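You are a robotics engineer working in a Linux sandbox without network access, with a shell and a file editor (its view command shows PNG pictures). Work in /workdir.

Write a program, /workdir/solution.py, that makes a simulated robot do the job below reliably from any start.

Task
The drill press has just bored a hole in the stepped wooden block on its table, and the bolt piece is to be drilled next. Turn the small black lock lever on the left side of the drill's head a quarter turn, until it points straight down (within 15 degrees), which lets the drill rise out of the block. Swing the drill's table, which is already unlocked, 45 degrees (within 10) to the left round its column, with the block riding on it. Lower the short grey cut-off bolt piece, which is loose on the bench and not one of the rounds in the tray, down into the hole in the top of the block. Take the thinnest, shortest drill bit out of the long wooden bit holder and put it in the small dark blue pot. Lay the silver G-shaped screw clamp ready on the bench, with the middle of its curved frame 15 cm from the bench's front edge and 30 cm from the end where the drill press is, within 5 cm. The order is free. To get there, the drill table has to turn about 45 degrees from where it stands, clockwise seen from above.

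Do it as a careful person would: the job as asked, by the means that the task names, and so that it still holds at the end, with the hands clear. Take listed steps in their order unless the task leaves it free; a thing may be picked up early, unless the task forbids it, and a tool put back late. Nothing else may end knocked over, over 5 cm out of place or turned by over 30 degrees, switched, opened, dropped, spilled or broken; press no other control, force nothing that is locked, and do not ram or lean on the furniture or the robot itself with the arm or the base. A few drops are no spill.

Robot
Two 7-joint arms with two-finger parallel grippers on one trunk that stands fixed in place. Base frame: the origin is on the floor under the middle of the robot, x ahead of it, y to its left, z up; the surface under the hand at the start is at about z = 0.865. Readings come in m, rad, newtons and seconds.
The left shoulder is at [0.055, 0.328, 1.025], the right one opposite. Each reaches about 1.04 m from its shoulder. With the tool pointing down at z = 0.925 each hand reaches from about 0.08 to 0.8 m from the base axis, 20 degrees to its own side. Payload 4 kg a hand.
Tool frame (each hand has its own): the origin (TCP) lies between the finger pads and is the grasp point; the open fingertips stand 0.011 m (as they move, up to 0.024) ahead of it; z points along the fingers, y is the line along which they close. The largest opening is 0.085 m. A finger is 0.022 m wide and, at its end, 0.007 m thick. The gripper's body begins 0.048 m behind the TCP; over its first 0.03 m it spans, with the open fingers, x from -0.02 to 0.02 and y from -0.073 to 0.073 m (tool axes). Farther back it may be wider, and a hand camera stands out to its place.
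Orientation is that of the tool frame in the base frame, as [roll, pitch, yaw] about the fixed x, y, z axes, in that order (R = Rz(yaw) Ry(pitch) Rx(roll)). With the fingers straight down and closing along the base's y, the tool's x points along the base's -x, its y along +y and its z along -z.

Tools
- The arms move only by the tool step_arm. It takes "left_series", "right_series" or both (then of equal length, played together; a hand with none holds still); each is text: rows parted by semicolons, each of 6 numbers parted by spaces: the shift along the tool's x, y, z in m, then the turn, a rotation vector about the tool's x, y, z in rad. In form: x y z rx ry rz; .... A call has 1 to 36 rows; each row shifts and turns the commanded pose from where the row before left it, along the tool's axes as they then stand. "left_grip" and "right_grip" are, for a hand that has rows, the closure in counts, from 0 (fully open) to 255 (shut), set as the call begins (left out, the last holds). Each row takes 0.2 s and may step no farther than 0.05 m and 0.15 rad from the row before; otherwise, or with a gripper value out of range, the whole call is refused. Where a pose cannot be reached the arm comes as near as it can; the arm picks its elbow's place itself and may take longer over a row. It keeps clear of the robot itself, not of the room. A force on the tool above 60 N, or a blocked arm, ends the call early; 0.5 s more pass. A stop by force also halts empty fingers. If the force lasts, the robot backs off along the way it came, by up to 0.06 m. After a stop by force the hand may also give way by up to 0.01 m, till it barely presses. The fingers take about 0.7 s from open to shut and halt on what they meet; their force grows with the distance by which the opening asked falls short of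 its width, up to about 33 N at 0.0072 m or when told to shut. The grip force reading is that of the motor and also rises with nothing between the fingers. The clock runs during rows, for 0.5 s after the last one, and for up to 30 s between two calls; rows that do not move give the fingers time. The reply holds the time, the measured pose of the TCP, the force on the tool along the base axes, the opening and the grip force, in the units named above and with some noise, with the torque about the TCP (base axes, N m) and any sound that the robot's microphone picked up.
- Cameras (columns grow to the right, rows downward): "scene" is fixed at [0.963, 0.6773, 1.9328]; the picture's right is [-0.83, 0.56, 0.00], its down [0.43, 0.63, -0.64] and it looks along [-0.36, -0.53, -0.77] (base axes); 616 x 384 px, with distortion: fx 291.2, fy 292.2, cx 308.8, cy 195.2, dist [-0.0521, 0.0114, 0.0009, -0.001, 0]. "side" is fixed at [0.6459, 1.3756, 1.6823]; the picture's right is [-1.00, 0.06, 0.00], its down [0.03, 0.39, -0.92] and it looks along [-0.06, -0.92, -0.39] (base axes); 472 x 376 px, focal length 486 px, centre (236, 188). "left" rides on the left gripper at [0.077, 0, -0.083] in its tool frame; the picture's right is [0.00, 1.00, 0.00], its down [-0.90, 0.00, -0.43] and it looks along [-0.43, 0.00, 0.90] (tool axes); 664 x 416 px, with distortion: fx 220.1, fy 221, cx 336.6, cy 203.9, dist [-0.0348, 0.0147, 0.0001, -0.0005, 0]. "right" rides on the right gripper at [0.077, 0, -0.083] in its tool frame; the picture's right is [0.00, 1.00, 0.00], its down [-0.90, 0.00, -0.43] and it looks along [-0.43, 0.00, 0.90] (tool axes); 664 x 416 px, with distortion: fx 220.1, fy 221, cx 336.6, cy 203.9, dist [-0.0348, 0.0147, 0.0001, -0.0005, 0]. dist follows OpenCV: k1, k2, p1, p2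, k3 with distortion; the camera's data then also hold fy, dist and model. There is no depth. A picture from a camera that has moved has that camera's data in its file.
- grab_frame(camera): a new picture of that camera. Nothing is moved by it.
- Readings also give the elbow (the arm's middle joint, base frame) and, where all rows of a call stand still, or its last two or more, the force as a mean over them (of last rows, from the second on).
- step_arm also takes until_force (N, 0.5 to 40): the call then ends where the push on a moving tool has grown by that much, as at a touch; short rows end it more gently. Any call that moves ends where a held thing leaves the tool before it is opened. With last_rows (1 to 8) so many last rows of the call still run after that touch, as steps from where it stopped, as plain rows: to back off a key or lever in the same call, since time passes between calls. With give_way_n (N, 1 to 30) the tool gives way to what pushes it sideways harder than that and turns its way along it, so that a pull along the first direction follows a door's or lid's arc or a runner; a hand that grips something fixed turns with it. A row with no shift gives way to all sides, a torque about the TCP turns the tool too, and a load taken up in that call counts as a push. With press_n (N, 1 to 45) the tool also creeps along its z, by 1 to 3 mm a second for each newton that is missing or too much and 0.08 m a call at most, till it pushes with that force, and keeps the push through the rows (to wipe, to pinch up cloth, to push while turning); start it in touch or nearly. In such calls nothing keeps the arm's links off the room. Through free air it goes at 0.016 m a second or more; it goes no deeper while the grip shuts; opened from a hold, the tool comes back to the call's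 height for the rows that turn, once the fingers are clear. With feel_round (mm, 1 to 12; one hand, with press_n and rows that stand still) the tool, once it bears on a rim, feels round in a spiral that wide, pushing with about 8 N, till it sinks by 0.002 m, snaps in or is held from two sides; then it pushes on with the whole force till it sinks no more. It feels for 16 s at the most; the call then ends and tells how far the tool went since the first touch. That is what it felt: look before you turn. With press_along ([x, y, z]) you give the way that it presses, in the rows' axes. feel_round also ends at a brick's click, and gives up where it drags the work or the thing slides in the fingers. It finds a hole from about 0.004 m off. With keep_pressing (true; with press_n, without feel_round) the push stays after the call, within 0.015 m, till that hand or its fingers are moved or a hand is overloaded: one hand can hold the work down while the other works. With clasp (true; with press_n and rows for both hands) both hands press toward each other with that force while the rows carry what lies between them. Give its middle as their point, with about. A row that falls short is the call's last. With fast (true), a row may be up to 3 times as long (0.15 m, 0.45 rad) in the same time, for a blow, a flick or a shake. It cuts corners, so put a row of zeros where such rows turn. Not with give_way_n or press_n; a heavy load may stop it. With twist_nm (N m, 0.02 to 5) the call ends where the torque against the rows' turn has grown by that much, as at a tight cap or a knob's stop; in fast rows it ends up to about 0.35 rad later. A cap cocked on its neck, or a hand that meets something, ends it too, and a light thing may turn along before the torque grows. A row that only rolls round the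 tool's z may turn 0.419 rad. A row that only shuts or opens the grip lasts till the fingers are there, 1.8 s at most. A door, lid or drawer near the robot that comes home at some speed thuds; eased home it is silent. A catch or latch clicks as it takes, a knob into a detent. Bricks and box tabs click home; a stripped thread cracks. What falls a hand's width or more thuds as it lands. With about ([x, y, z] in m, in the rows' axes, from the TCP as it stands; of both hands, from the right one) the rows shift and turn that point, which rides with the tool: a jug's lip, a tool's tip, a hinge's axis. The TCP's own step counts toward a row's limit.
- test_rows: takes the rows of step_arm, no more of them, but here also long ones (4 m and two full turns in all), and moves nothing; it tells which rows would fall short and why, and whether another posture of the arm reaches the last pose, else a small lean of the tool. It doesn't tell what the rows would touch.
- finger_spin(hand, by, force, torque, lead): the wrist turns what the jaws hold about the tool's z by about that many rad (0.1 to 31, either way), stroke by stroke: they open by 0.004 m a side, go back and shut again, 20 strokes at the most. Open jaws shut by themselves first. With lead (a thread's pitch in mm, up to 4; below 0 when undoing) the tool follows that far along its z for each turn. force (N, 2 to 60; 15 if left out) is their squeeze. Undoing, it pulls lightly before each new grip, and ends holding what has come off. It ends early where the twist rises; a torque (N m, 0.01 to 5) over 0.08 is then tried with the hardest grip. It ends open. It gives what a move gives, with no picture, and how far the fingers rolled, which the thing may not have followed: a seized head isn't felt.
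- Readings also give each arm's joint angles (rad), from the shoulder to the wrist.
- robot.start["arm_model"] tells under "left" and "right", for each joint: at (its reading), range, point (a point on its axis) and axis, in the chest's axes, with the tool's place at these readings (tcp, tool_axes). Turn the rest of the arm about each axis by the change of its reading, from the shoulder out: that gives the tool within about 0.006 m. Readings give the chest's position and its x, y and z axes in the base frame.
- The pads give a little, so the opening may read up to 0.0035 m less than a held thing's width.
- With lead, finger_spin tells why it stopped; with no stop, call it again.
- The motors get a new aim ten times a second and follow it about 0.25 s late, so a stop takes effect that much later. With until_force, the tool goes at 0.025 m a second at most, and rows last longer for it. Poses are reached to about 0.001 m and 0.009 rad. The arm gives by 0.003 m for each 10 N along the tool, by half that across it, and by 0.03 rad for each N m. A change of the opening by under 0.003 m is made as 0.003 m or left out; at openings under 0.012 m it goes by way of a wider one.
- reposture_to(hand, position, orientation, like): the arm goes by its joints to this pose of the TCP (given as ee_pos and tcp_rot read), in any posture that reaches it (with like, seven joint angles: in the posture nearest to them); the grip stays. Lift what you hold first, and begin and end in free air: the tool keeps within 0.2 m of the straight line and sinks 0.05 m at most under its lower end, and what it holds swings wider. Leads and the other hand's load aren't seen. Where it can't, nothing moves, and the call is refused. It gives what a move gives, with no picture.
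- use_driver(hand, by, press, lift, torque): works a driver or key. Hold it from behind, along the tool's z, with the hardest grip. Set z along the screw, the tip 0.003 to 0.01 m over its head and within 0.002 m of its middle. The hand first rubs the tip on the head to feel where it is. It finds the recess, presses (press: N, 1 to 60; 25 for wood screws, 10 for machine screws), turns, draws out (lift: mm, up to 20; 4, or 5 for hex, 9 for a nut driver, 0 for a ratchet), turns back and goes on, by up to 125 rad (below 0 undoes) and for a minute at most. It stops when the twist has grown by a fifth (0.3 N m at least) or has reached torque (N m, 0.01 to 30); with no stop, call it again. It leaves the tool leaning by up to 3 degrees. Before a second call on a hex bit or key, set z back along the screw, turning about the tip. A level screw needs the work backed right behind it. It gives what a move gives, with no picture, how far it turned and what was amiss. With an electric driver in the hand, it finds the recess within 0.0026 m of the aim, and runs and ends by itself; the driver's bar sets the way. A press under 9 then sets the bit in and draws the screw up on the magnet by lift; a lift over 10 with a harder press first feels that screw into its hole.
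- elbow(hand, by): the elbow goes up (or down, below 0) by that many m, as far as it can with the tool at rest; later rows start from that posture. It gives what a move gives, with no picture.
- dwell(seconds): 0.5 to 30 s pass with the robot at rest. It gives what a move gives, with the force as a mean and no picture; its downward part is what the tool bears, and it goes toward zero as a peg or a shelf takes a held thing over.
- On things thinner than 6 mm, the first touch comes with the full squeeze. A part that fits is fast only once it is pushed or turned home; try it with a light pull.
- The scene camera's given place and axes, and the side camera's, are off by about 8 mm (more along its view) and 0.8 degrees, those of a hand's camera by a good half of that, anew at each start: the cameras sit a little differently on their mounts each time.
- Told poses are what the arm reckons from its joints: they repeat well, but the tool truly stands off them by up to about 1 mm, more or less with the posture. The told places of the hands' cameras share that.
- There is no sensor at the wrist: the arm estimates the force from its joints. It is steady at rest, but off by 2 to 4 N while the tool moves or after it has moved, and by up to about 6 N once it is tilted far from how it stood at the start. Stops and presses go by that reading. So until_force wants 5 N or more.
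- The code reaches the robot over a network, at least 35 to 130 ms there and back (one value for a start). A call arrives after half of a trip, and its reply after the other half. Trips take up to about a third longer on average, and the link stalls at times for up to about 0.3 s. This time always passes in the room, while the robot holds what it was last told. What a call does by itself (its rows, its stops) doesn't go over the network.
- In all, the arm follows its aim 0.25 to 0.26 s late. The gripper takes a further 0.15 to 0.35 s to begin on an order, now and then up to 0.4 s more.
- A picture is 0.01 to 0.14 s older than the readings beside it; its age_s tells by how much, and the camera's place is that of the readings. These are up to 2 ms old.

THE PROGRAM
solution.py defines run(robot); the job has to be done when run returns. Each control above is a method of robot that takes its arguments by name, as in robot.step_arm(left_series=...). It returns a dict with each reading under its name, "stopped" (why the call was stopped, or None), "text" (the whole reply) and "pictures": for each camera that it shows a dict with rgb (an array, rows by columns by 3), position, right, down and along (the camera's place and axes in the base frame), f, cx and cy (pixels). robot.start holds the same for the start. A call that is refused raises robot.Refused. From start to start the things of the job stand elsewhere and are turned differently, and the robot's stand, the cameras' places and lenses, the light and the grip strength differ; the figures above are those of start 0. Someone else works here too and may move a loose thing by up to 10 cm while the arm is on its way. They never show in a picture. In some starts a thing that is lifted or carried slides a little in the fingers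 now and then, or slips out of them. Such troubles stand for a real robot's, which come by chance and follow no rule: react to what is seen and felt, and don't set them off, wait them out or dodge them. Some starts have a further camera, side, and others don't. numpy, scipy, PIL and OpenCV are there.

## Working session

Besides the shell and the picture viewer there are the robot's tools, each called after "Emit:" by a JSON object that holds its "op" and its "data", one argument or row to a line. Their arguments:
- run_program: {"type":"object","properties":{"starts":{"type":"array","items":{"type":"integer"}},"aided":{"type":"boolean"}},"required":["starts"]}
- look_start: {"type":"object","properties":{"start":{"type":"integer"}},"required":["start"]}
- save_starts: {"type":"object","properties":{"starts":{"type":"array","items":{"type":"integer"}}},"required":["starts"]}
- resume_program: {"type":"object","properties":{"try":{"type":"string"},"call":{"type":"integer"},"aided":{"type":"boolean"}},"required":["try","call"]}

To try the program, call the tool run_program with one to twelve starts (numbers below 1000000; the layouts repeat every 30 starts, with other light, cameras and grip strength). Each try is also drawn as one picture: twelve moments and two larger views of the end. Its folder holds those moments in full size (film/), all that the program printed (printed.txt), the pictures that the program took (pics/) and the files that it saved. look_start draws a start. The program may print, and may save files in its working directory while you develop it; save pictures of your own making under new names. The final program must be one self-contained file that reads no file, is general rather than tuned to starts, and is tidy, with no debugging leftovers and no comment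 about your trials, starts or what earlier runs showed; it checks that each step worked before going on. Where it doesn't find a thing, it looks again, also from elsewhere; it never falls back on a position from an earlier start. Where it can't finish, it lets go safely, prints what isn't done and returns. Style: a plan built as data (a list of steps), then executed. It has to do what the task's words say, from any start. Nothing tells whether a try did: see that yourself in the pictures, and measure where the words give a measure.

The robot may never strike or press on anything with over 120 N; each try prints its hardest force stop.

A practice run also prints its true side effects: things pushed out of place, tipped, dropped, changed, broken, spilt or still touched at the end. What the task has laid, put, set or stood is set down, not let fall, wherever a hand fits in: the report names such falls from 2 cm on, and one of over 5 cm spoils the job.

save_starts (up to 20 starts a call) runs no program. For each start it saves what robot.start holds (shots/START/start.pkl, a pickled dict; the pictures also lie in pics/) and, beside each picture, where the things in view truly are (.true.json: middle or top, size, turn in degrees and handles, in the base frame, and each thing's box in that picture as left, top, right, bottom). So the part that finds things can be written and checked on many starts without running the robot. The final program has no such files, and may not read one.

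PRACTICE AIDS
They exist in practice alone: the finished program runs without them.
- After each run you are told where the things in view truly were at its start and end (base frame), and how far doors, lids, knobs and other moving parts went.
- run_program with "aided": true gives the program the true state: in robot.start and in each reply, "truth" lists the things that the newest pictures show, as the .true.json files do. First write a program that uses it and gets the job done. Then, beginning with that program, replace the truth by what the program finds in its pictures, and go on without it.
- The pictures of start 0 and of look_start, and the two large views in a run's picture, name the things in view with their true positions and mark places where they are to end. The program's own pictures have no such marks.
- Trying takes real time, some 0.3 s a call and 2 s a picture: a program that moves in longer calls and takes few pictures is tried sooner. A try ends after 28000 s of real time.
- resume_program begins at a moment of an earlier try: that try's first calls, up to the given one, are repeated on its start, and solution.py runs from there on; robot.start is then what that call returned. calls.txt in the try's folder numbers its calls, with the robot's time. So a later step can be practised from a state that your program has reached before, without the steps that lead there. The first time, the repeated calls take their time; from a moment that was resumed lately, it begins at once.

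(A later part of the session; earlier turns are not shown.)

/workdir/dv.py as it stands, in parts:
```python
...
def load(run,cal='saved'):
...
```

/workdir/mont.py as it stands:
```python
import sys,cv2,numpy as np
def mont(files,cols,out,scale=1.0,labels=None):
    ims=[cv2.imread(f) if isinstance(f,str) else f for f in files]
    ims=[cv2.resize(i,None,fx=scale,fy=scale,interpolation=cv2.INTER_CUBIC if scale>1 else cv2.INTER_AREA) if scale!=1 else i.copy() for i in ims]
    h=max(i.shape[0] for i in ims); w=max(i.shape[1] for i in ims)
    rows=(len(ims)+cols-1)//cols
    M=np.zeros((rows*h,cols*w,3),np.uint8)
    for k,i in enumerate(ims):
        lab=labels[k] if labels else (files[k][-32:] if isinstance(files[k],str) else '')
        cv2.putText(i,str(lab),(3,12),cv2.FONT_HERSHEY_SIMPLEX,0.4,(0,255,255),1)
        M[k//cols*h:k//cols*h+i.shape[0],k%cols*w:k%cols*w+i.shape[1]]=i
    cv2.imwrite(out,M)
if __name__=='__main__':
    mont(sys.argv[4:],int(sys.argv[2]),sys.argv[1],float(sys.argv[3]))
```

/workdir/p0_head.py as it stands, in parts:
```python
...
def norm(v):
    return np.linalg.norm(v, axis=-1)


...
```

Emit:
{"op": "run_program", "data": {
  "starts": [205,206,207,208,209]
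}}

```text
start 205: the program ran to its end; ended at 474 s after 221 calls; force stops 0; side effects: none; picture: runs/064_start205/film.png
truly, at the start (base frame, m): quill lock lever middle [0.61, -0.403, 1.272], turned to 90.0 degrees (shut 0.0, open 90.0); drill table middle [0.676, -0.447, 0.978], turned to 0.0 degrees (shut 0.0, open 60.0); cut-off bolt piece middle [0.568, -0.087, 0.878], turned 25.0 degrees; holding block bore top [0.652, -0.461, 1.009], turned -90.0 degrees; dip pot middle [1.003, -0.08, 0.89], turned -55.0 degrees; rusty screw clamp middle [0.541, 0.038, 0.877], turned -84.0 degrees; workbench top [0.65, 0.39, 0.865], turned -90.0 degrees; start button middle [0.589, -0.447, 1.289], slid to -0.0 (shut 0.0, open 0.004); vice jaw middle [0.57, 0.31, 0.897], slid to -0.0 (shut -0.035, open 0.03); chuck sleeve middle [0.652, -0.461, 1.155], turned to 0.0 degrees (shut -290.0, open 700.0); 9.5 mm drill bit middle [0.652, -0.461, 1.089], turned -90.0 degrees; stop button middle [0.592, -0.485, 1.289], slid to -0.0 (shut 0.0, open 0.004); chuck collar middle [0.652, -0.461, 1.179], turned to -0.0 degrees (shut 0.0, open 360.0); speed dial middle [0.582, -0.467, 1.319], turned to -0.0 degrees (shut 0.0, open 220.0); vice screw middle [0.57, 0.219, 0.908], turned to -0.0 degrees (shut -4200.0, open 3540.0); drill vice middle [0.57, 0.297, 0.893], turned -90.0 degrees
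truly, at the end (base frame, m): quill lock lever middle [0.635, -0.401, 1.247], turned to -0.0 degrees (shut 0.0, open 90.0); drill table middle [0.709, -0.373, 0.978], turned to 45.1 degrees (shut 0.0, open 60.0); holding block bore top [0.683, -0.364, 1.009], turned -137.0 degrees; dip pot middle [1.003, -0.08, 0.89], turned -55.0 degrees; rusty screw clamp middle [0.342, -0.239, 0.877], turned -83.0 degrees; stop button middle [0.592, -0.485, 1.289], slid to -0.0 (shut 0.0, open 0.004); speed dial middle [0.582, -0.467, 1.319], turned to -0.0 degrees (shut 0.0, open 220.0); start button middle [0.589, -0.447, 1.289], slid to -0.0 (shut 0.0, open 0.004); chuck sleeve middle [0.652, -0.461, 1.191], turned to 0.0 degrees (shut -290.0, open 700.0); chuck collar middle [0.652, -0.461, 1.215], turned to -0.0 degrees (shut 0.0, open 360.0); 9.5 mm drill bit middle [0.652, -0.461, 1.125], turned -90.0 degrees; quill middle [0.652, -0.461, 1.292], slid to -0.036 (shut -0.036, open 0.014); feed handle middle [0.692, -0.543, 1.298], turned to -121.3 degrees (shut -122.0, open 48.0); pine offcut middle [0.55, 0.54, 0.875], turned -78.0 degrees; clamp screw middle [0.317, -0.348, 0.878], turned to 0.0 degrees (shut -6120.0, open 10440.0); hammer middle [0.59, 0.76, 0.881], turned 0.0 degrees
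truly, parts that move: quill lock lever turns from 0 (shut) to 90 (open) degrees: 90 at the start, -0 to 90 on the way, -0 at the end; drill table turns from 0 (shut) to 60 (open) degrees: 0 at the start, 0 to 45.1 on the way, 45.1 at the end; start button slides from 0 (shut) to 4 (open) mm: -0 at the start, -0 to -0 on the way, -0 at the end; vice jaw slides from -35 (shut) to 30 (open) mm: -0 at the start, -0 to -0 on the way, -0 at the end; chuck sleeve turns from -290 (shut) to 700 (open) degrees: 0 at the start, 0 to 0 on the way, 0 at the end; stop button slides from 0 (shut) to 4 (open) mm: -0 at the start, -0 to -0 on the way, -0 at the end; chuck collar turns from 0 (shut) to 360 (open) degrees: -0 at the start, -0 to -0 on the way, -0 at the end; speed dial turns from 0 (shut) to 220 (open) degrees: -0 at the start, -0 to -0 on the way, -0 at the end
The job is done.

start 206: the program ran to its end; ended at 425 s after 217 calls; force stops 0; side effects: none; picture: runs/064_start206/film.png
truly, at the start (base frame, m): quill lock lever middle [0.61, -0.403, 1.272], turned to 90.0 degrees (shut 0.0, open 90.0); drill table middle [0.676, -0.447, 0.978], turned to 0.0 degrees (shut 0.0, open 60.0); cut-off bolt piece middle [0.381, -0.223, 0.878], turned 121.0 degrees; holding block bore top [0.652, -0.461, 1.009], turned -90.0 degrees; dip pot middle [1.01, 0.069, 0.89], turned 98.0 degrees; rusty screw clamp middle [0.552, -0.005, 0.877], turned -90.0 degrees; workbench top [0.65, 0.39, 0.865], turned -90.0 degrees; start button middle [0.589, -0.447, 1.289], slid to -0.0 (shut 0.0, open 0.004); vice jaw middle [0.57, 0.31, 0.897], slid to -0.0 (shut -0.035, open 0.03); chuck sleeve middle [0.652, -0.461, 1.155], turned to 0.0 degrees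 (shut -290.0, open 700.0); 9.5 mm drill bit middle [0.652, -0.461, 1.089], turned -90.0 degrees; chuck collar middle [0.652, -0.461, 1.179], turned to -0.0 degrees (shut 0.0, open 360.0); speed dial middle [0.582, -0.467, 1.319], turned to -0.0 degrees (shut 0.0, open 220.0); vice screw middle [0.57, 0.219, 0.908], turned to -0.0 degrees (shut -4200.0, open 3540.0); drill vice middle [0.57, 0.297, 0.893], turned -90.0 degrees; split holding block middle [0.652, -0.455, 1.01], turned -90.0 degrees
truly, at the end (base frame, m): quill lock lever middle [0.635, -0.401, 1.247], turned to -0.0 degrees (shut 0.0, open 90.0); drill table middle [0.708, -0.374, 0.978], turned to 44.7 degrees (shut 0.0, open 60.0); holding block bore top [0.68, -0.368, 1.009], turned -135.0 degrees; dip pot middle [1.01, 0.069, 0.89], turned 98.0 degrees; rusty screw clamp middle [0.337, -0.236, 0.877], turned -105.0 degrees; workbench top [0.65, 0.39, 0.865], turned -90.0 degrees; speed dial middle [0.582, -0.467, 1.319], turned to -0.0 degrees (shut 0.0, open 220.0); start button middle [0.589, -0.447, 1.289], slid to -0.0 (shut 0.0, open 0.004); chuck sleeve middle [0.652, -0.461, 1.191], turned to 0.0 degrees (shut -290.0, open 700.0); chuck collar middle [0.652, -0.461, 1.215], turned to -0.0 degrees (shut 0.0, open 360.0); 9.5 mm drill bit middle [0.652, -0.461, 1.125], turned -90.0 degrees; pine packer middle [0.64, 0.53, 0.881], turned -98.0 degrees; feed handle middle [0.692, -0.543, 1.298], turned to -121.3 degrees (shut -122.0, open 48.0); quill middle [0.652, -0.461, 1.292], slid to -0.036 (shut -0.036, open 0.014)
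truly, parts that move: quill lock lever turns from 0 (shut) to 90 (open) degrees: 90 at the start, -0 to 90 on the way, -0 at the end; drill table turns from 0 (shut) to 60 (open) degrees: 0 at the start, 0 to 44.7 on the way, 44.7 at the end; start button slides from 0 (shut) to 4 (open) mm: -0 at the start, -0 to -0 on the way, -0 at the end; vice jaw slides from -35 (shut) to 30 (open) mm: -0 at the start, -0 to -0 on the way, -0 at the end; chuck sleeve turns from -290 (shut) to 700 (open) degrees: 0 at the start, 0 to 0 on the way, 0 at the end; chuck collar turns from 0 (shut) to 360 (open) degrees: -0 at the start, -0 to -0 on the way, -0 at the end; speed dial turns from 0 (shut) to 220 (open) degrees: -0 at the start, -0 to -0 on the way, -0 at the end; vice screw turns from -4200 (shut) to 3540 (open) degrees: -0 at the start, -0 to -0 on the way, -0 at the end
The job is done.

start 207: the program ran to its end; ended at 435 s after 217 calls; force stops 0; side effects: none; picture: runs/064_start207/film.png
truly, at the start (base frame, m): quill lock lever middle [0.61, -0.403, 1.272], turned to 90.0 degrees (shut 0.0, open 90.0); drill table middle [0.676, -0.447, 0.978], turned to 0.0 degrees (shut 0.0, open 60.0); cut-off bolt piece middle [0.582, -0.116, 0.878], turned -4.0 degrees; holding block bore top [0.652, -0.461, 1.009], turned -90.0 degrees; dip pot middle [0.834, 0.1, 0.89], turned -144.0 degrees; rusty screw clamp middle [0.552, -0.005, 0.877], turned -90.0 degrees; workbench top [0.65, 0.39, 0.865], turned -90.0 degrees; start button middle [0.589, -0.447, 1.289], slid to -0.0 (shut 0.0, open 0.004); vice jaw middle [0.57, 0.31, 0.897], slid to -0.0 (shut -0.035, open 0.03); chuck sleeve middle [0.652, -0.461, 1.155], turned to 0.0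 degrees (shut -290.0, open 700.0); 9.5 mm drill bit middle [0.652, -0.461, 1.089], turned -90.0 degrees; chuck collar middle [0.652, -0.461, 1.179], turned to -0.0 degrees (shut 0.0, open 360.0); speed dial middle [0.582, -0.467, 1.319], turned to -0.0 degrees (shut 0.0, open 220.0); vice screw middle [0.57, 0.219, 0.908], turned to -0.0 degrees (shut -4200.0, open 3540.0); drill vice middle [0.57, 0.297, 0.893], turned -90.0 degrees; split holding block middle [0.652, -0.455, 1.01], turned -90.0 degrees
truly, at the end (base frame, m): quill lock lever middle [0.635, -0.401, 1.247], turned to -0.0 degrees (shut 0.0, open 90.0); drill table middle [0.708, -0.374, 0.978], turned to 44.6 degrees (shut 0.0, open 60.0); holding block bore top [0.682, -0.368, 1.009], turned -135.0 degrees; 3 mm drill bit middle [0.822, 0.105, 0.897], turned 17.0 degrees; dip pot middle [0.834, 0.1, 0.89], turned -145.0 degrees; rusty screw clamp middle [0.341, -0.232, 0.877], turned -89.0 degrees; workbench top [0.65, 0.39, 0.865], turned -90.0 degrees; speed dial middle [0.582, -0.467, 1.319], turned to -0.0 degrees (shut 0.0, open 220.0); start button middle [0.589, -0.447, 1.289], slid to -0.0 (shut 0.0, open 0.004); chuck sleeve middle [0.652, -0.461, 1.191], turned to 0.0 degrees (shut -290.0, open 700.0); chuck collar middle [0.652, -0.461, 1.215], turned to -0.0 degrees (shut 0.0, open 360.0); 9.5 mm drill bit middle [0.652, -0.461, 1.125], turned -90.0 degrees; quill middle [0.652, -0.461, 1.292], slid to -0.036 (shut -0.036, open 0.014); feed handle middle [0.692, -0.543, 1.298], turned to -121.3 degrees (shut -122.0, open 48.0); clamp screw middle [0.305, -0.339, 0.878], turned to 0.0 degrees (shut -6120.0, open 10440.0); pine strip middle [0.72, 0.55, 0.871], turned -86.0 degrees
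truly, parts that move: quill lock lever turns from 0 (shut) to 90 (open) degrees: 90 at the start, -0 to 90 on the way, -0 at the end; drill table turns from 0 (shut) to 60 (open) degrees: 0 at the start, 0 to 44.6 on the way, 44.6 at the end; start button slides from 0 (shut) to 4 (open) mm: -0 at the start, -0 to -0 on the way, -0 at the end; vice jaw slides from -35 (shut) to 30 (open) mm: -0 at the start, -0 to -0 on the way, -0 at the end; chuck sleeve turns from -290 (shut) to 700 (open) degrees: 0 at the start, 0 to 0 on the way, 0 at the end; chuck collar turns from 0 (shut) to 360 (open) degrees: -0 at the start, -0 to -0 on the way, -0 at the end; speed dial turns from 0 (shut) to 220 (open) degrees: -0 at the start, -0 to -0 on the way, -0 at the end; vice screw turns from -4200 (shut) to 3540 (open) degrees: -0 at the start, -0 to -0 on the way, -0 at the end
The job is done.

start 208: the program ran to its end; ended at 424 s after 218 calls; force stops 0; side effects: none; picture: runs/064_start208/film.png
truly, at the start (base frame, m): quill lock lever middle [0.61, -0.303, 1.272], turned to 90.0 degrees (shut 0.0, open 90.0); drill table middle [0.676, -0.347, 0.978], turned to 0.0 degrees (shut 0.0, open 60.0); cut-off bolt piece middle [0.469, -0.24, 0.878], turned -43.0 degrees; holding block bore top [0.652, -0.361, 1.009], turned -90.0 degrees; 3 mm drill bit middle [0.91, 0.386, 0.903], turned 30.0 degrees; dip pot middle [0.811, 0.186, 0.89], turned -165.0 degrees; rusty screw clamp middle [0.552, 0.095, 0.877], turned -90.0 degrees; workbench top [0.65, 0.49, 0.865], turned -90.0 degrees; start button middle [0.589, -0.347, 1.289], slid to -0.0 (shut 0.0, open 0.004); chuck sleeve middle [0.652, -0.361, 1.155], turned to 0.0 degrees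 (shut -290.0, open 700.0); 9.5 mm drill bit middle [0.652, -0.361, 1.089], turned -90.0 degrees; chuck collar middle [0.652, -0.361, 1.179], turned to -0.0 degrees (shut 0.0, open 360.0); speed dial middle [0.582, -0.367, 1.319], turned to -0.0 degrees (shut 0.0, open 220.0); vice screw middle [0.57, 0.319, 0.908], turned to -0.0 degrees (shut -4200.0, open 3540.0); split holding block middle [0.652, -0.355, 1.01], turned -90.0 degrees; quill middle [0.652, -0.361, 1.256], slid to -0.0 (shut -0.036, open 0.014)
truly, at the end (base frame, m): quill lock lever middle [0.635, -0.301, 1.247], turned to -0.0 degrees (shut 0.0, open 90.0); drill table middle [0.71, -0.272, 0.978], turned to 45.8 degrees (shut 0.0, open 60.0); holding block bore top [0.684, -0.267, 1.009], turned -138.0 degrees; dip pot middle [0.811, 0.186, 0.89], turned -165.0 degrees; rusty screw clamp middle [0.34, -0.136, 0.877], turned -91.0 degrees; workbench top [0.65, 0.49, 0.865], turned -90.0 degrees; pine offcut middle [0.55, 0.64, 0.875], turned -78.0 degrees; speed dial middle [0.582, -0.367, 1.319], turned to -0.0 degrees (shut 0.0, open 220.0); start button middle [0.589, -0.347, 1.289], slid to -0.0 (shut 0.0, open 0.004); feed handle middle [0.692, -0.443, 1.298], turned to -121.3 degrees (shut -122.0, open 48.0); chuck sleeve middle [0.652, -0.361, 1.191], turned to 0.0 degrees (shut -290.0, open 700.0); chuck collar middle [0.652, -0.361, 1.215], turned to -0.0 degrees (shut 0.0, open 360.0); 9.5 mm drill bit middle [0.652, -0.361, 1.125], turned -90.0 degrees; pine packer middle [0.64, 0.63, 0.881], turned -98.0 degrees; quill middle [0.652, -0.361, 1.292], slid to -0.036 (shut -0.036, open 0.014); vice jaw middle [0.57, 0.41, 0.897], slid to -0.0 (shut -0.035, open 0.03)
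truly, parts that move: quill lock lever turns from 0 (shut) to 90 (open) degrees: 90 at the start, -0 to 90 on the way, -0 at the end; drill table turns from 0 (shut) to 60 (open) degrees: 0 at the start, 0 to 45.8 on the way, 45.8 at the end; start button slides from 0 (shut) to 4 (open) mm: -0 at the start, -0 to -0 on the way, -0 at the end; chuck sleeve turns from -290 (shut) to 700 (open) degrees: 0 at the start, 0 to 0 on the way, 0 at the end; chuck collar turns from 0 (shut) to 360 (open) degrees: -0 at the start, -0 to -0 on the way, -0 at the end; speed dial turns from 0 (shut) to 220 (open) degrees: -0 at the start, -0 to -0 on the way, -0 at the end; vice screw turns from -4200 (shut) to 3540 (open) degrees: -0 at the start, -0 to -0 on the way, -0 at the end; quill slides from -36 (shut) to 14 (open) mm: -0 at the start, -36 to -0 on the way, -36 at the end
The job is done.

start 209: the program ran to its end; ended at 472 s after 222 calls; force stops 0; side effects: none; picture: runs/064_start209/film.png
truly, at the start (base frame, m): quill lock lever middle [0.71, -0.303, 1.272], turned to 90.0 degrees (shut 0.0, open 90.0); drill table middle [0.776, -0.347, 0.978], turned to 0.0 degrees (shut 0.0, open 60.0); cut-off bolt piece middle [0.38, -0.224, 0.878], turned 8.0 degrees; holding block bore top [0.752, -0.361, 1.009], turned -90.0 degrees; dip pot middle [0.948, -0.119, 0.89], turned -10.0 degrees; rusty screw clamp middle [0.644, 0.013, 0.877], turned -83.0 degrees; workbench top [0.75, 0.49, 0.865], turned -90.0 degrees; start button middle [0.689, -0.347, 1.289], slid to -0.0 (shut 0.0, open 0.004); speed dial middle [0.682, -0.367, 1.319], turned to -0.0 degrees (shut 0.0, open 220.0); vice screw middle [0.67, 0.319, 0.908], turned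 to -0.0 degrees (shut -4200.0, open 3540.0); chuck sleeve middle [0.752, -0.361, 1.155], turned to 0.0 degrees (shut -290.0, open 700.0); 9.5 mm drill bit middle [0.752, -0.361, 1.089], turned -90.0 degrees; chuck collar middle [0.752, -0.361, 1.179], turned to -0.0 degrees (shut 0.0, open 360.0); vice jaw middle [0.67, 0.41, 0.897], slid to -0.0 (shut -0.035, open 0.03); drill vice middle [0.67, 0.397, 0.893], turned -90.0 degrees; split holding block middle [0.752, -0.355, 1.01], turned -90.0 degrees
truly, at the end (base frame, m): quill lock lever middle [0.733, -0.301, 1.247], turned to 4.3 degrees (shut 0.0, open 90.0); drill table middle [0.808, -0.274, 0.978], turned to 45.0 degrees (shut 0.0, open 60.0); holding block bore top [0.784, -0.267, 1.009], turned -134.0 degrees; dip pot middle [0.948, -0.119, 0.89], turned -10.0 degrees; rusty screw clamp middle [0.441, -0.132, 0.877], turned -83.0 degrees; workbench top [0.75, 0.49, 0.865], turned -90.0 degrees; pine offcut middle [0.65, 0.64, 0.875], turned -78.0 degrees; speed dial middle [0.682, -0.367, 1.319], turned to -0.0 degrees (shut 0.0, open 220.0); start button middle [0.689, -0.347, 1.289], slid to -0.0 (shut 0.0, open 0.004)
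truly, parts that move: quill lock lever turns from 0 (shut) to 90 (open) degrees: 90 at the start, 4.3 to 90 on the way, 4.3 at the end; drill table turns from 0 (shut) to 60 (open) degrees: 0 at the start, 0 to 45 on the way, 45 at the end; start button slides from 0 (shut) to 4 (open) mm: -0 at the start, -0 to -0 on the way, -0 at the end; speed dial turns from 0 (shut) to 220 (open) degrees: -0 at the start, -0 to -0 on the way, -0 at the end; vice screw turns from -4200 (shut) to 3540 (open) degrees: -0 at the start, -0 to -0 on the way, -0 at the end; chuck sleeve turns from -290 (shut) to 700 (open) degrees: 0 at the start, 0 to 0 on the way, 0 at the end; chuck collar turns from 0 (shut) to 360 (open) degrees: -0 at the start, -0 to -0 on the way, -0 at the end; vice jaw slides from -35 (shut) to 30 (open) mm: -0 at the start, -0 to -0 on the way, -0 at the end
The job is done.
```

```bash
cd /workdir && python3 vf.py 064
```

```text
(no output)
```

View /workdir/v.png

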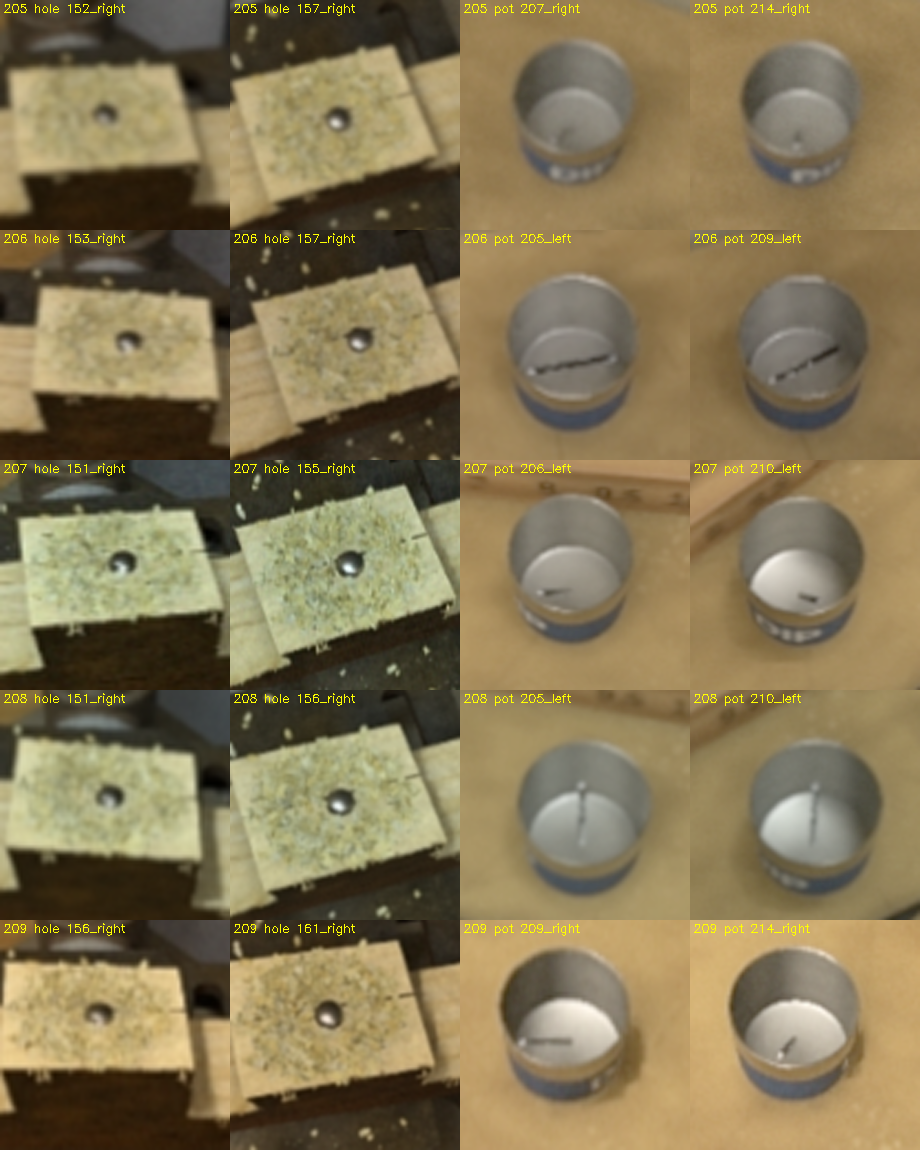

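```bash
cd /workdir && python3 - <<'EOF'
import glob,json,cv2,numpy as np
from mont import mont
p=np.array([1.003,-0.08,0.9]); ims=[];labs=[]
for f in sorted(glob.glob('runs/064_start205/pics/*.json'),key=lambda f:int(f.split('/')[-1].split('_')[0])):
    if 'left' not in f and 'right' not in f: continue
    c=json.load(open(f)); v=p-c['position']; l=np.array([v@c['right'],v@c['down'],v@c['along']])
    if np.linalg.norm(v)<0.4 and l[2]>0.8*np.linalg.norm(v):
        u=l[:2]/l[2]*c['f']+[c['cx'],c['cy']]; r=int(0.04/l[2]*c['f'])
        im=cv2.resize(cv2.getRectSubPix(cv2.imread(f[:-4]+'png'),(2*r,2*r),tuple(map(float,u))),(300,300),interpolation=cv2.INTER_CUBIC)
        im=cv2.normalize(im,None,0,255,cv2.NORM_MINMAX); ims.append(im); labs.append(f.split('/')[-1][:-5])
mont(ims[-6:],3,'v.png',1,labs[-6:])
EOF
```

```text
(no output)
```

View /workdir/v.png

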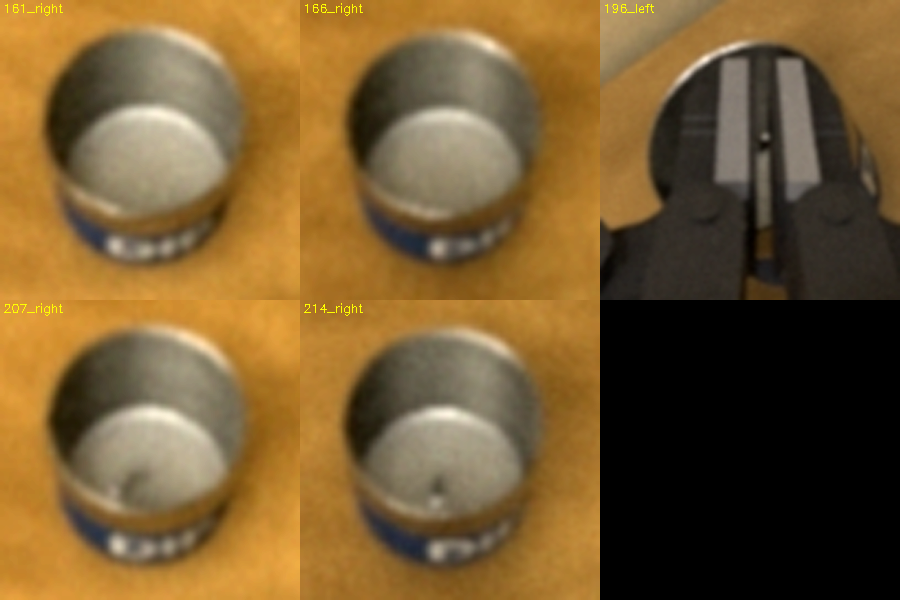

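Emit:
{"op": "run_program", "data": {
  "starts": [210,211,212,213,214]
}}

```text
start 210: the program ran to its end; ended at 497 s after 247 calls; force stops 0; side effects: none; picture: runs/065_start210/film.png
truly, at the start (base frame, m): quill lock lever middle [0.61, -0.253, 1.272], turned to 90.0 degrees (shut 0.0, open 90.0); drill table middle [0.676, -0.297, 0.978], turned to 0.0 degrees (shut 0.0, open 60.0); cut-off bolt piece middle [0.656, -0.183, 0.878], turned -9.0 degrees; holding block bore top [0.652, -0.311, 1.009], turned -90.0 degrees; 3 mm drill bit middle [0.91, 0.436, 0.903], turned 30.0 degrees; dip pot middle [0.851, 0.048, 0.89], turned 48.0 degrees; rusty screw clamp middle [0.547, 0.077, 0.877], turned -91.0 degrees; workbench top [0.65, 0.54, 0.865], turned -90.0 degrees; start button middle [0.589, -0.297, 1.289], slid to -0.0 (shut 0.0, open 0.004); chuck sleeve middle [0.652, -0.311, 1.155], turned to 0.0 degrees (shut -290.0, open 700.0); 9.5 mm drill bit middle [0.652, -0.311, 1.089], turned -90.0 degrees; speed dial middle [0.582, -0.317, 1.319], turned to -0.0 degrees (shut 0.0, open 220.0); chuck collar middle [0.652, -0.311, 1.179], turned to -0.0 degrees (shut 0.0, open 360.0); vice screw middle [0.57, 0.369, 0.908], turned to -0.0 degrees (shut -4200.0, open 3540.0); quill middle [0.652, -0.311, 1.256], slid to -0.0 (shut -0.036, open 0.014); split holding block middle [0.652, -0.305, 1.01], turned -90.0 degrees
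truly, at the end (base frame, m): quill lock lever middle [0.635, -0.251, 1.247], turned to -0.0 degrees (shut 0.0, open 90.0); drill table middle [0.708, -0.224, 0.978], turned to 44.8 degrees (shut 0.0, open 60.0); holding block bore top [0.682, -0.216, 1.009], turned -136.0 degrees; dip pot middle [0.851, 0.048, 0.89], turned 48.0 degrees; rusty screw clamp middle [0.34, -0.087, 0.877], turned -91.0 degrees; workbench top [0.65, 0.54, 0.865], turned -90.0 degrees; pine offcut middle [0.55, 0.69, 0.875], turned -78.0 degrees; vice jaw middle [0.57, 0.46, 0.897], slid to -0.0 (shut -0.035, open 0.03); pine packer middle [0.64, 0.68, 0.881], turned -98.0 degrees; drill vice middle [0.57, 0.447, 0.893], turned -90.0 degrees; feed handle middle [0.692, -0.393, 1.298], turned to -121.3 degrees (shut -122.0, open 48.0); vice screw middle [0.57, 0.369, 0.908], turned to -0.0 degrees (shut -4200.0, open 3540.0); speed dial middle [0.582, -0.317, 1.319], turned to -0.0 degrees (shut 0.0, open 220.0)
truly, parts that move: quill lock lever turns from 0 (shut) to 90 (open) degrees: 90 at the start, -0 to 90 on the way, -0 at the end; drill table turns from 0 (shut) to 60 (open) degrees: 0 at the start, 0 to 44.8 on the way, 44.8 at the end; start button slides from 0 (shut) to 4 (open) mm: -0 at the start, -0 to -0 on the way, -0 at the end; chuck sleeve turns from -290 (shut) to 700 (open) degrees: 0 at the start, 0 to 0 on the way, 0 at the end; speed dial turns from 0 (shut) to 220 (open) degrees: -0 at the start, -0 to -0 on the way, -0 at the end; chuck collar turns from 0 (shut) to 360 (open) degrees: -0 at the start, -0 to -0 on the way, -0 at the end; vice screw turns from -4200 (shut) to 3540 (open) degrees: -0 at the start, -0 to -0 on the way, -0 at the end; quill slides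 from -36 (shut) to 14 (open) mm: -0 at the start, -36 to -0 on the way, -36 at the end
The job is done.

start 211: the program ran to its end; ended at 451 s after 220 calls; force stops 0; side effects: none; picture: runs/065_start211/film.png
truly, at the start (base frame, m): quill lock lever middle [0.66, -0.353, 1.272], turned to 90.0 degrees (shut 0.0, open 90.0); drill table middle [0.726, -0.397, 0.978], turned to 0.0 degrees (shut 0.0, open 60.0); cut-off bolt piece middle [0.391, -0.286, 0.878], turned 153.0 degrees; holding block bore top [0.702, -0.411, 1.009], turned -90.0 degrees; dip pot middle [0.867, -0.11, 0.89], turned -57.0 degrees; rusty screw clamp middle [0.602, 0.045, 0.877], turned -90.0 degrees; workbench top [0.7, 0.44, 0.865], turned -90.0 degrees; start button middle [0.639, -0.397, 1.289], slid to -0.0 (shut 0.0, open 0.004); stop button middle [0.642, -0.435, 1.289], slid to -0.0 (shut 0.0, open 0.004); speed dial middle [0.632, -0.417, 1.319], turned to -0.0 degrees (shut 0.0, open 220.0); chuck sleeve middle [0.702, -0.411, 1.155], turned to 0.0 degrees (shut -290.0, open 700.0); vice screw middle [0.62, 0.269, 0.908], turned to -0.0 degrees (shut -4200.0, open 3540.0); 9.5 mm drill bit middle [0.702, -0.411, 1.089], turned -90.0 degrees; vice jaw middle [0.62, 0.36, 0.897], slid to -0.0 (shut -0.035, open 0.03); chuck collar middle [0.702, -0.411, 1.179], turned to -0.0 degrees (shut 0.0, open 360.0); drill vice middle [0.62, 0.347, 0.893], turned -90.0 degrees
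truly, at the end (base frame, m): quill lock lever middle [0.685, -0.351, 1.247], turned to -0.0 degrees (shut 0.0, open 90.0); drill table middle [0.759, -0.323, 0.978], turned to 45.1 degrees (shut 0.0, open 60.0); cut-off bolt piece middle [0.733, -0.316, 1.023], turned -163.0 degrees; holding block bore top [0.733, -0.316, 1.009], turned -133.0 degrees; dip pot middle [0.867, -0.11, 0.89], turned -57.0 degrees; rusty screw clamp middle [0.39, -0.184, 0.877], turned -90.0 degrees; workbench top [0.7, 0.44, 0.865], turned -90.0 degrees; stop button middle [0.642, -0.435, 1.289], slid to -0.0 (shut 0.0, open 0.004); speed dial middle [0.632, -0.417, 1.319], turned to -0.0 degrees (shut 0.0, open 220.0); start button middle [0.639, -0.397, 1.289], slid to -0.0 (shut 0.0, open 0.004); pine offcut middle [0.6, 0.59, 0.875], turned -78.0 degrees; chuck sleeve middle [0.702, -0.411, 1.191], turned to 0.0 degrees (shut -290.0, open 700.0); chuck collar middle [0.702, -0.411, 1.215], turned to -0.0 degrees (shut 0.0, open 360.0); 9.5 mm drill bit middle [0.702, -0.411, 1.125], turned -90.0 degrees; feed handle middle [0.742, -0.493, 1.298], turned to -121.3 degrees (shut -122.0, open 48.0); quill middle [0.702, -0.411, 1.292], slid to -0.036 (shut -0.036, open 0.014)
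truly, parts that move: quill lock lever turns from 0 (shut) to 90 (open) degrees: 90 at the start, -0 to 90 on the way, -0 at the end; drill table turns from 0 (shut) to 60 (open) degrees: 0 at the start, 0 to 45.1 on the way, 45.1 at the end; start button slides from 0 (shut) to 4 (open) mm: -0 at the start, -0 to -0 on the way, -0 at the end; stop button slides from 0 (shut) to 4 (open) mm: -0 at the start, -0 to -0 on the way, -0 at the end; speed dial turns from 0 (shut) to 220 (open) degrees: -0 at the start, -0 to -0 on the way, -0 at the end; chuck sleeve turns from -290 (shut) to 700 (open) degrees: 0 at the start, 0 to 0 on the way, 0 at the end; vice screw turns from -4200 (shut) to 3540 (open) degrees: -0 at the start, -0 to -0 on the way, -0 at the end; vice jaw slides from -35 (shut) to 30 (open) mm: -0 at the start, -0 to -0 on the way, -0 at the end
The job is done.

start 212: the program ran to its end; ended at 504 s after 256 calls; force stops 0; side effects: none; picture: runs/065_start212/film.png
truly, at the start (base frame, m): quill lock lever middle [0.61, -0.203, 1.272], turned to 90.0 degrees (shut 0.0, open 90.0); drill table middle [0.676, -0.247, 0.978], turned to 0.0 degrees (shut 0.0, open 60.0); cut-off bolt piece middle [0.277, -0.092, 0.878], turned -39.0 degrees; holding block bore top [0.652, -0.261, 1.009], turned -90.0 degrees; 3 mm drill bit middle [0.91, 0.486, 0.903], turned 30.0 degrees; dip pot middle [1.003, 0.131, 0.89], turned -140.0 degrees; rusty screw clamp middle [0.552, 0.195, 0.877], turned -90.0 degrees; start button middle [0.589, -0.247, 1.289], slid to -0.0 (shut 0.0, open 0.004); chuck sleeve middle [0.652, -0.261, 1.155], turned to 0.0 degrees (shut -290.0, open 700.0); speed dial middle [0.582, -0.267, 1.319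], turned to -0.0 degrees (shut 0.0, open 220.0); 9.5 mm drill bit middle [0.652, -0.261, 1.089], turned -90.0 degrees; chuck collar middle [0.652, -0.261, 1.179], turned to -0.0 degrees (shut 0.0, open 360.0); vice screw middle [0.57, 0.419, 0.908], turned to -0.0 degrees (shut -4200.0, open 3540.0); quill middle [0.652, -0.261, 1.256], slid to -0.0 (shut -0.036, open 0.014); split holding block middle [0.652, -0.255, 1.01], turned -90.0 degrees; clamp pad middle [0.515, 0.184, 0.877], slid to 0.0 (shut -0.034, open 0.058)
truly, at the end (base frame, m): quill lock lever middle [0.634, -0.201, 1.247], turned to 2.1 degrees (shut 0.0, open 90.0); drill table middle [0.708, -0.174, 0.978], turned to 44.4 degrees (shut 0.0, open 60.0); holding block bore top [0.681, -0.168, 1.009], turned -137.0 degrees; dip pot middle [1.003, 0.131, 0.89], turned -140.0 degrees; rusty screw clamp middle [0.341, -0.04, 0.877], turned -85.0 degrees; vice jaw middle [0.57, 0.51, 0.897], slid to -0.0 (shut -0.035, open 0.03); drill vice middle [0.57, 0.497, 0.893], turned -90.0 degrees; vice screw middle [0.57, 0.419, 0.908], turned to -0.0 degrees (shut -4200.0, open 3540.0)
truly, parts that move: quill lock lever turns from 0 (shut) to 90 (open) degrees: 90 at the start, 2.1 to 90 on the way, 2.1 at the end; drill table turns from 0 (shut) to 60 (open) degrees: 0 at the start, 0 to 44.4 on the way, 44.4 at the end; start button slides from 0 (shut) to 4 (open) mm: -0 at the start, -0 to -0 on the way, -0 at the end; chuck sleeve turns from -290 (shut) to 700 (open) degrees: 0 at the start, 0 to 0 on the way, 0 at the end; speed dial turns from 0 (shut) to 220 (open) degrees: -0 at the start, -0 to -0 on the way, -0 at the end; chuck collar turns from 0 (shut) to 360 (open) degrees: -0 at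 the start, -0 to -0 on the way, -0 at the end; vice screw turns from -4200 (shut) to 3540 (open) degrees: -0 at the start, -0 to -0 on the way, -0 at the end; quill slides from -36 (shut) to 14 (open) mm: -0 at the start, -36 to -0 on the way, -36 at the end
lay the clamp ready: the clamp did not come between the fingers
The job is done.

start 213: the program ran to its end; ended at 448 s after 218 calls; force stops 0; side effects: none; picture: runs/065_start213/film.png
truly, at the start (base frame, m): quill lock lever middle [0.61, -0.303, 1.272], turned to 90.0 degrees (shut 0.0, open 90.0); drill table middle [0.676, -0.347, 0.978], turned to 0.0 degrees (shut 0.0, open 60.0); cut-off bolt piece middle [0.431, -0.237, 0.878], turned -132.0 degrees; holding block bore top [0.652, -0.361, 1.009], turned -90.0 degrees; dip pot middle [1.015, 0.078, 0.89], turned 41.0 degrees; rusty screw clamp middle [0.552, 0.095, 0.877], turned -90.0 degrees; workbench top [0.65, 0.49, 0.865], turned -90.0 degrees; chuck sleeve middle [0.652, -0.361, 1.155], turned to 0.0 degrees (shut -290.0, open 700.0); 9.5 mm drill bit middle [0.652, -0.361, 1.089], turned -90.0 degrees; chuck collar middle [0.652, -0.361, 1.179], turned to -0.0 degrees (shut 0.0, open 360.0); vice screw middle [0.57, 0.319, 0.908], turned to -0.0 degrees (shut -4200.0, open 3540.0); split holding block middle [0.652, -0.355, 1.01], turned -90.0 degrees; quill middle [0.652, -0.361, 1.256], slid to -0.0 (shut -0.036, open 0.014); vice jaw middle [0.57, 0.41, 0.897], slid to -0.0 (shut -0.035, open 0.03); drill vice middle [0.57, 0.397, 0.893], turned -90.0 degrees; feed handle middle [0.692, -0.443, 1.298], turned to -0.0 degrees (shut -122.0, open 48.0)
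truly, at the end (base frame, m): quill lock lever middle [0.635, -0.301, 1.247], turned to -0.0 degrees (shut 0.0, open 90.0); drill table middle [0.709, -0.273, 0.978], turned to 45.3 degrees (shut 0.0, open 60.0); holding block bore top [0.683, -0.264, 1.009], turned -138.0 degrees; dip pot middle [1.015, 0.078, 0.89], turned 41.0 degrees; rusty screw clamp middle [0.342, -0.136, 0.877], turned -90.0 degrees; workbench top [0.65, 0.49, 0.865], turned -90.0 degrees; pine offcut middle [0.55, 0.64, 0.875], turned -78.0 degrees; feed handle middle [0.692, -0.443, 1.298], turned to -121.3 degrees (shut -122.0, open 48.0); pine packer middle [0.64, 0.63, 0.881], turned -98.0 degrees; chuck sleeve middle [0.652, -0.361, 1.191], turned to 0.0 degrees (shut -290.0, open 700.0); chuck collar middle [0.652, -0.361, 1.215], turned to -0.0 degrees (shut 0.0, open 360.0); 9.5 mm drill bit middle [0.652, -0.361, 1.125], turned -90.0 degrees; vice jaw middle [0.57, 0.41, 0.897], slid to -0.0 (shut -0.035, open 0.03); quill middle [0.652, -0.361, 1.292], slid to -0.036 (shut -0.036, open 0.014); drill vice middle [0.57, 0.397, 0.893], turned -90.0 degrees
truly, parts that move: quill lock lever turns from 0 (shut) to 90 (open) degrees: 90 at the start, -0 to 90 on the way, -0 at the end; drill table turns from 0 (shut) to 60 (open) degrees: 0 at the start, 0 to 45.3 on the way, 45.3 at the end; chuck sleeve turns from -290 (shut) to 700 (open) degrees: 0 at the start, 0 to 0 on the way, 0 at the end; chuck collar turns from 0 (shut) to 360 (open) degrees: -0 at the start, -0 to -0 on the way, -0 at the end; vice screw turns from -4200 (shut) to 3540 (open) degrees: -0 at the start, -0 to -0 on the way, -0 at the end; quill slides from -36 (shut) to 14 (open) mm: -0 at the start, -36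 to -0 on the way, -36 at the end; vice jaw slides from -35 (shut) to 30 (open) mm: -0 at the start, -0 to -0 on the way, -0 at the end; feed handle turns from -122 (shut) to 48 (open) degrees: -0 at the start, -121.3 to -0 on the way, -121.3 at the end
The job is done.

start 214: the program ran to its end; ended at 528 s after 275 calls; force stops 0; side effects: none; picture: runs/065_start214/film.png
truly, at the start (base frame, m): quill lock lever middle [0.61, -0.403, 1.272], turned to 90.0 degrees (shut 0.0, open 90.0); drill table middle [0.676, -0.447, 0.978], turned to 0.0 degrees (shut 0.0, open 60.0); cut-off bolt piece middle [0.495, -0.114, 0.878], turned -68.0 degrees; holding block bore top [0.652, -0.461, 1.009], turned -90.0 degrees; dip pot middle [0.98, -0.066, 0.89], turned 177.0 degrees; rusty screw clamp middle [0.552, -0.005, 0.877], turned -90.0 degrees; workbench top [0.65, 0.39, 0.865], turned -90.0 degrees; start button middle [0.589, -0.447, 1.289], slid to -0.0 (shut 0.0, open 0.004); vice jaw middle [0.57, 0.31, 0.897], slid to -0.0 (shut -0.035, open 0.03); chuck sleeve middle [0.652, -0.461, 1.155], turned to 0.0 degrees (shut -290.0, open 700.0); 9.5 mm drill bit middle [0.652, -0.461, 1.089], turned -90.0 degrees; chuck collar middle [0.652, -0.461, 1.179], turned to -0.0 degrees (shut 0.0, open 360.0); speed dial middle [0.582, -0.467, 1.319], turned to -0.0 degrees (shut 0.0, open 220.0); vice screw middle [0.57, 0.219, 0.908], turned to -0.0 degrees (shut -4200.0, open 3540.0); drill vice middle [0.57, 0.297, 0.893], turned -90.0 degrees; split holding block middle [0.652, -0.455, 1.01], turned -90.0 degrees
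truly, at the end (base frame, m): quill lock lever middle [0.635, -0.401, 1.247], turned to -0.0 degrees (shut 0.0, open 90.0); drill table middle [0.708, -0.373, 0.978], turned to 45.0 degrees (shut 0.0, open 60.0); holding block bore top [0.689, -0.363, 1.009], turned -136.0 degrees; 3 mm drill bit middle [0.968, -0.071, 0.897], turned 65.0 degrees; dip pot middle [0.98, -0.066, 0.89], turned 177.0 degrees; rusty screw clamp middle [0.34, -0.225, 0.877], turned -112.0 degrees; workbench top [0.65, 0.39, 0.865], turned -90.0 degrees; speed dial middle [0.582, -0.467, 1.319], turned to -0.0 degrees (shut 0.0, open 220.0); start button middle [0.589, -0.447, 1.289], slid to -0.0 (shut 0.0, open 0.004); chuck sleeve middle [0.652, -0.461, 1.191], turned to 0.0 degrees (shut -290.0, open 700.0); chuck collar middle [0.652, -0.461, 1.215], turned to -0.0 degrees (shut 0.0, open 360.0); 9.5 mm drill bit middle [0.652, -0.461, 1.125], turned -90.0 degrees; quill middle [0.652, -0.461, 1.292], slid to -0.036 (shut -0.036, open 0.014); feed handle middle [0.692, -0.543, 1.298], turned to -121.3 degrees (shut -122.0, open 48.0)
truly, parts that move: quill lock lever turns from 0 (shut) to 90 (open) degrees: 90 at the start, -0 to 90 on the way, -0 at the end; drill table turns from 0 (shut) to 60 (open) degrees: 0 at the start, 0 to 45 on the way, 45 at the end; start button slides from 0 (shut) to 4 (open) mm: -0 at the start, -0 to -0 on the way, -0 at the end; vice jaw slides from -35 (shut) to 30 (open) mm: -0 at the start, -0 to -0 on the way, -0 at the end; chuck sleeve turns from -290 (shut) to 700 (open) degrees: 0 at the start, 0 to 0 on the way, 0 at the end; chuck collar turns from 0 (shut) to 360 (open) degrees: -0 at the start, -0 to -0 on the way, -0 at the end;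 speed dial turns from 0 (shut) to 220 (open) degrees: -0 at the start, -0 to -0 on the way, -0 at the end; vice screw turns from -4200 (shut) to 3540 (open) degrees: -0 at the start, -0 to -0 on the way, -0 at the end
have the bolt within reach: the bolt did not come between the fingers
The job is done.
```

```bash
cd /workdir && python3 vf.py 065 && ls runs/065_start212/pics | tail -24 | grep png | tr '\n' ' '; echo; ls runs/065_start214/pics | grep png | tr '\n' ' '; cat mont.py
```

```text
219_left.png 227_left.png 231_left.png 237_left.png 244_left.png 249_left.png 253_left.png 257_left.png 265_left.png 269_left.png 288_right.png 292_right.png 
000_left.png 000_right.png 000_scene.png 000_side.png 002_left.png 004_right.png 018_left.png 023_left.png 027_left.png 032_left.png 040_right.png 044_right.png 049_right.png 057_left.png 062_left.png 080_left.png 085_left.png 092_right.png 097_right.png 107_right.png 111_right.png 118_right.png 125_right.png 133_right.png 136_right.png 151_right.png 156_right.png 173_right.png 177_right.png 183_right.png 186_right.png 193_right.png 208_right.png 213_right.png 220_right.png 225_right.png 229_right.png 233_right.png 241_left.png 244_left.png 254_left.png 265_right.png 269_right.png 273_right.png 277_right.png 281_right.png 286_right.png 291_right.png 294_right.png 308_right.png 312_right.png import sys,cv2,numpy as np
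def mont(files,cols,out,scale=1.0,labels=None):
    ims=[cv2.imread(f) if isinstance(f,str) else f for f in files]
    ims=[cv2.resize(i,None,fx=scale,fy=scale,interpolation=cv2.INTER_CUBIC if scale>1 else cv2.INTER_AREA) if scale!=1 else i.copy() for i in ims]
    h=max(i.shape[0] for i in ims); w=max(i.shape[1] for i in ims)
    rows=(len(ims)+cols-1)//cols
    M=np.zeros((rows*h,cols*w,3),np.uint8)
    for k,i in enumerate(ims):
        lab=labels[k] if labels else (files[k][-32:] if isinstance(files[k],str) else '')
        cv2.putText(i,str(lab),(3,12),cv2.FONT_HERSHEY_SIMPLEX,0.4,(0,255,255),1)
        M[k//cols*h:k//cols*h+i.shape[0],k%cols*w:k%cols*w+i.shape[1]]=i
    cv2.imwrite(out,M)
if __name__=='__main__':
    mont(sys.argv[4:],int(sys.argv[2]),sys.argv[1],float(sys.argv[3]))
```

View /workdir/v.png

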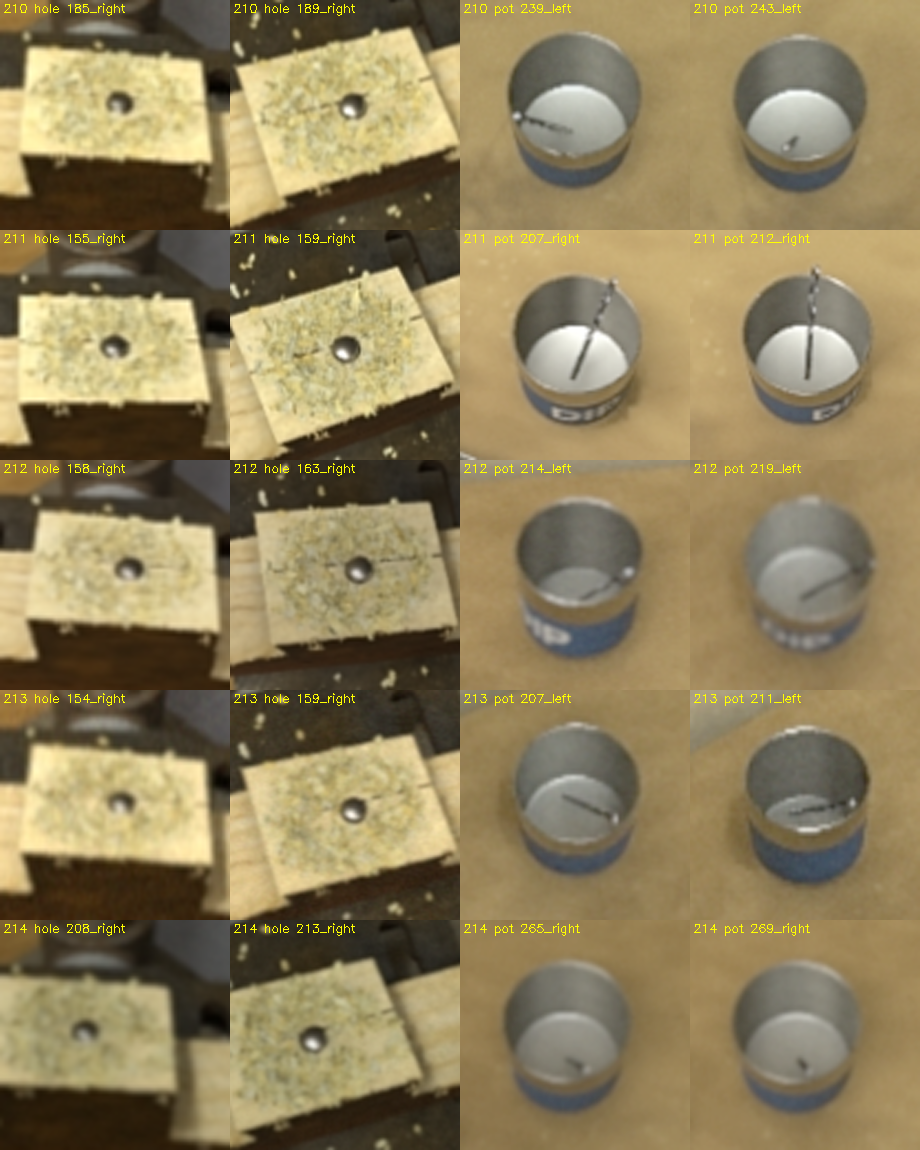

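```bash
cd /workdir && cd runs && python3 ../mont.py ../v.png 3 0.62 065_start212/pics/{231,237,244,249}_left.png 065_start214/pics/{085_left,092_right,097_right,107_right,111_right,118_right,125_right,133_right}.png
```

```text
(no output)
```

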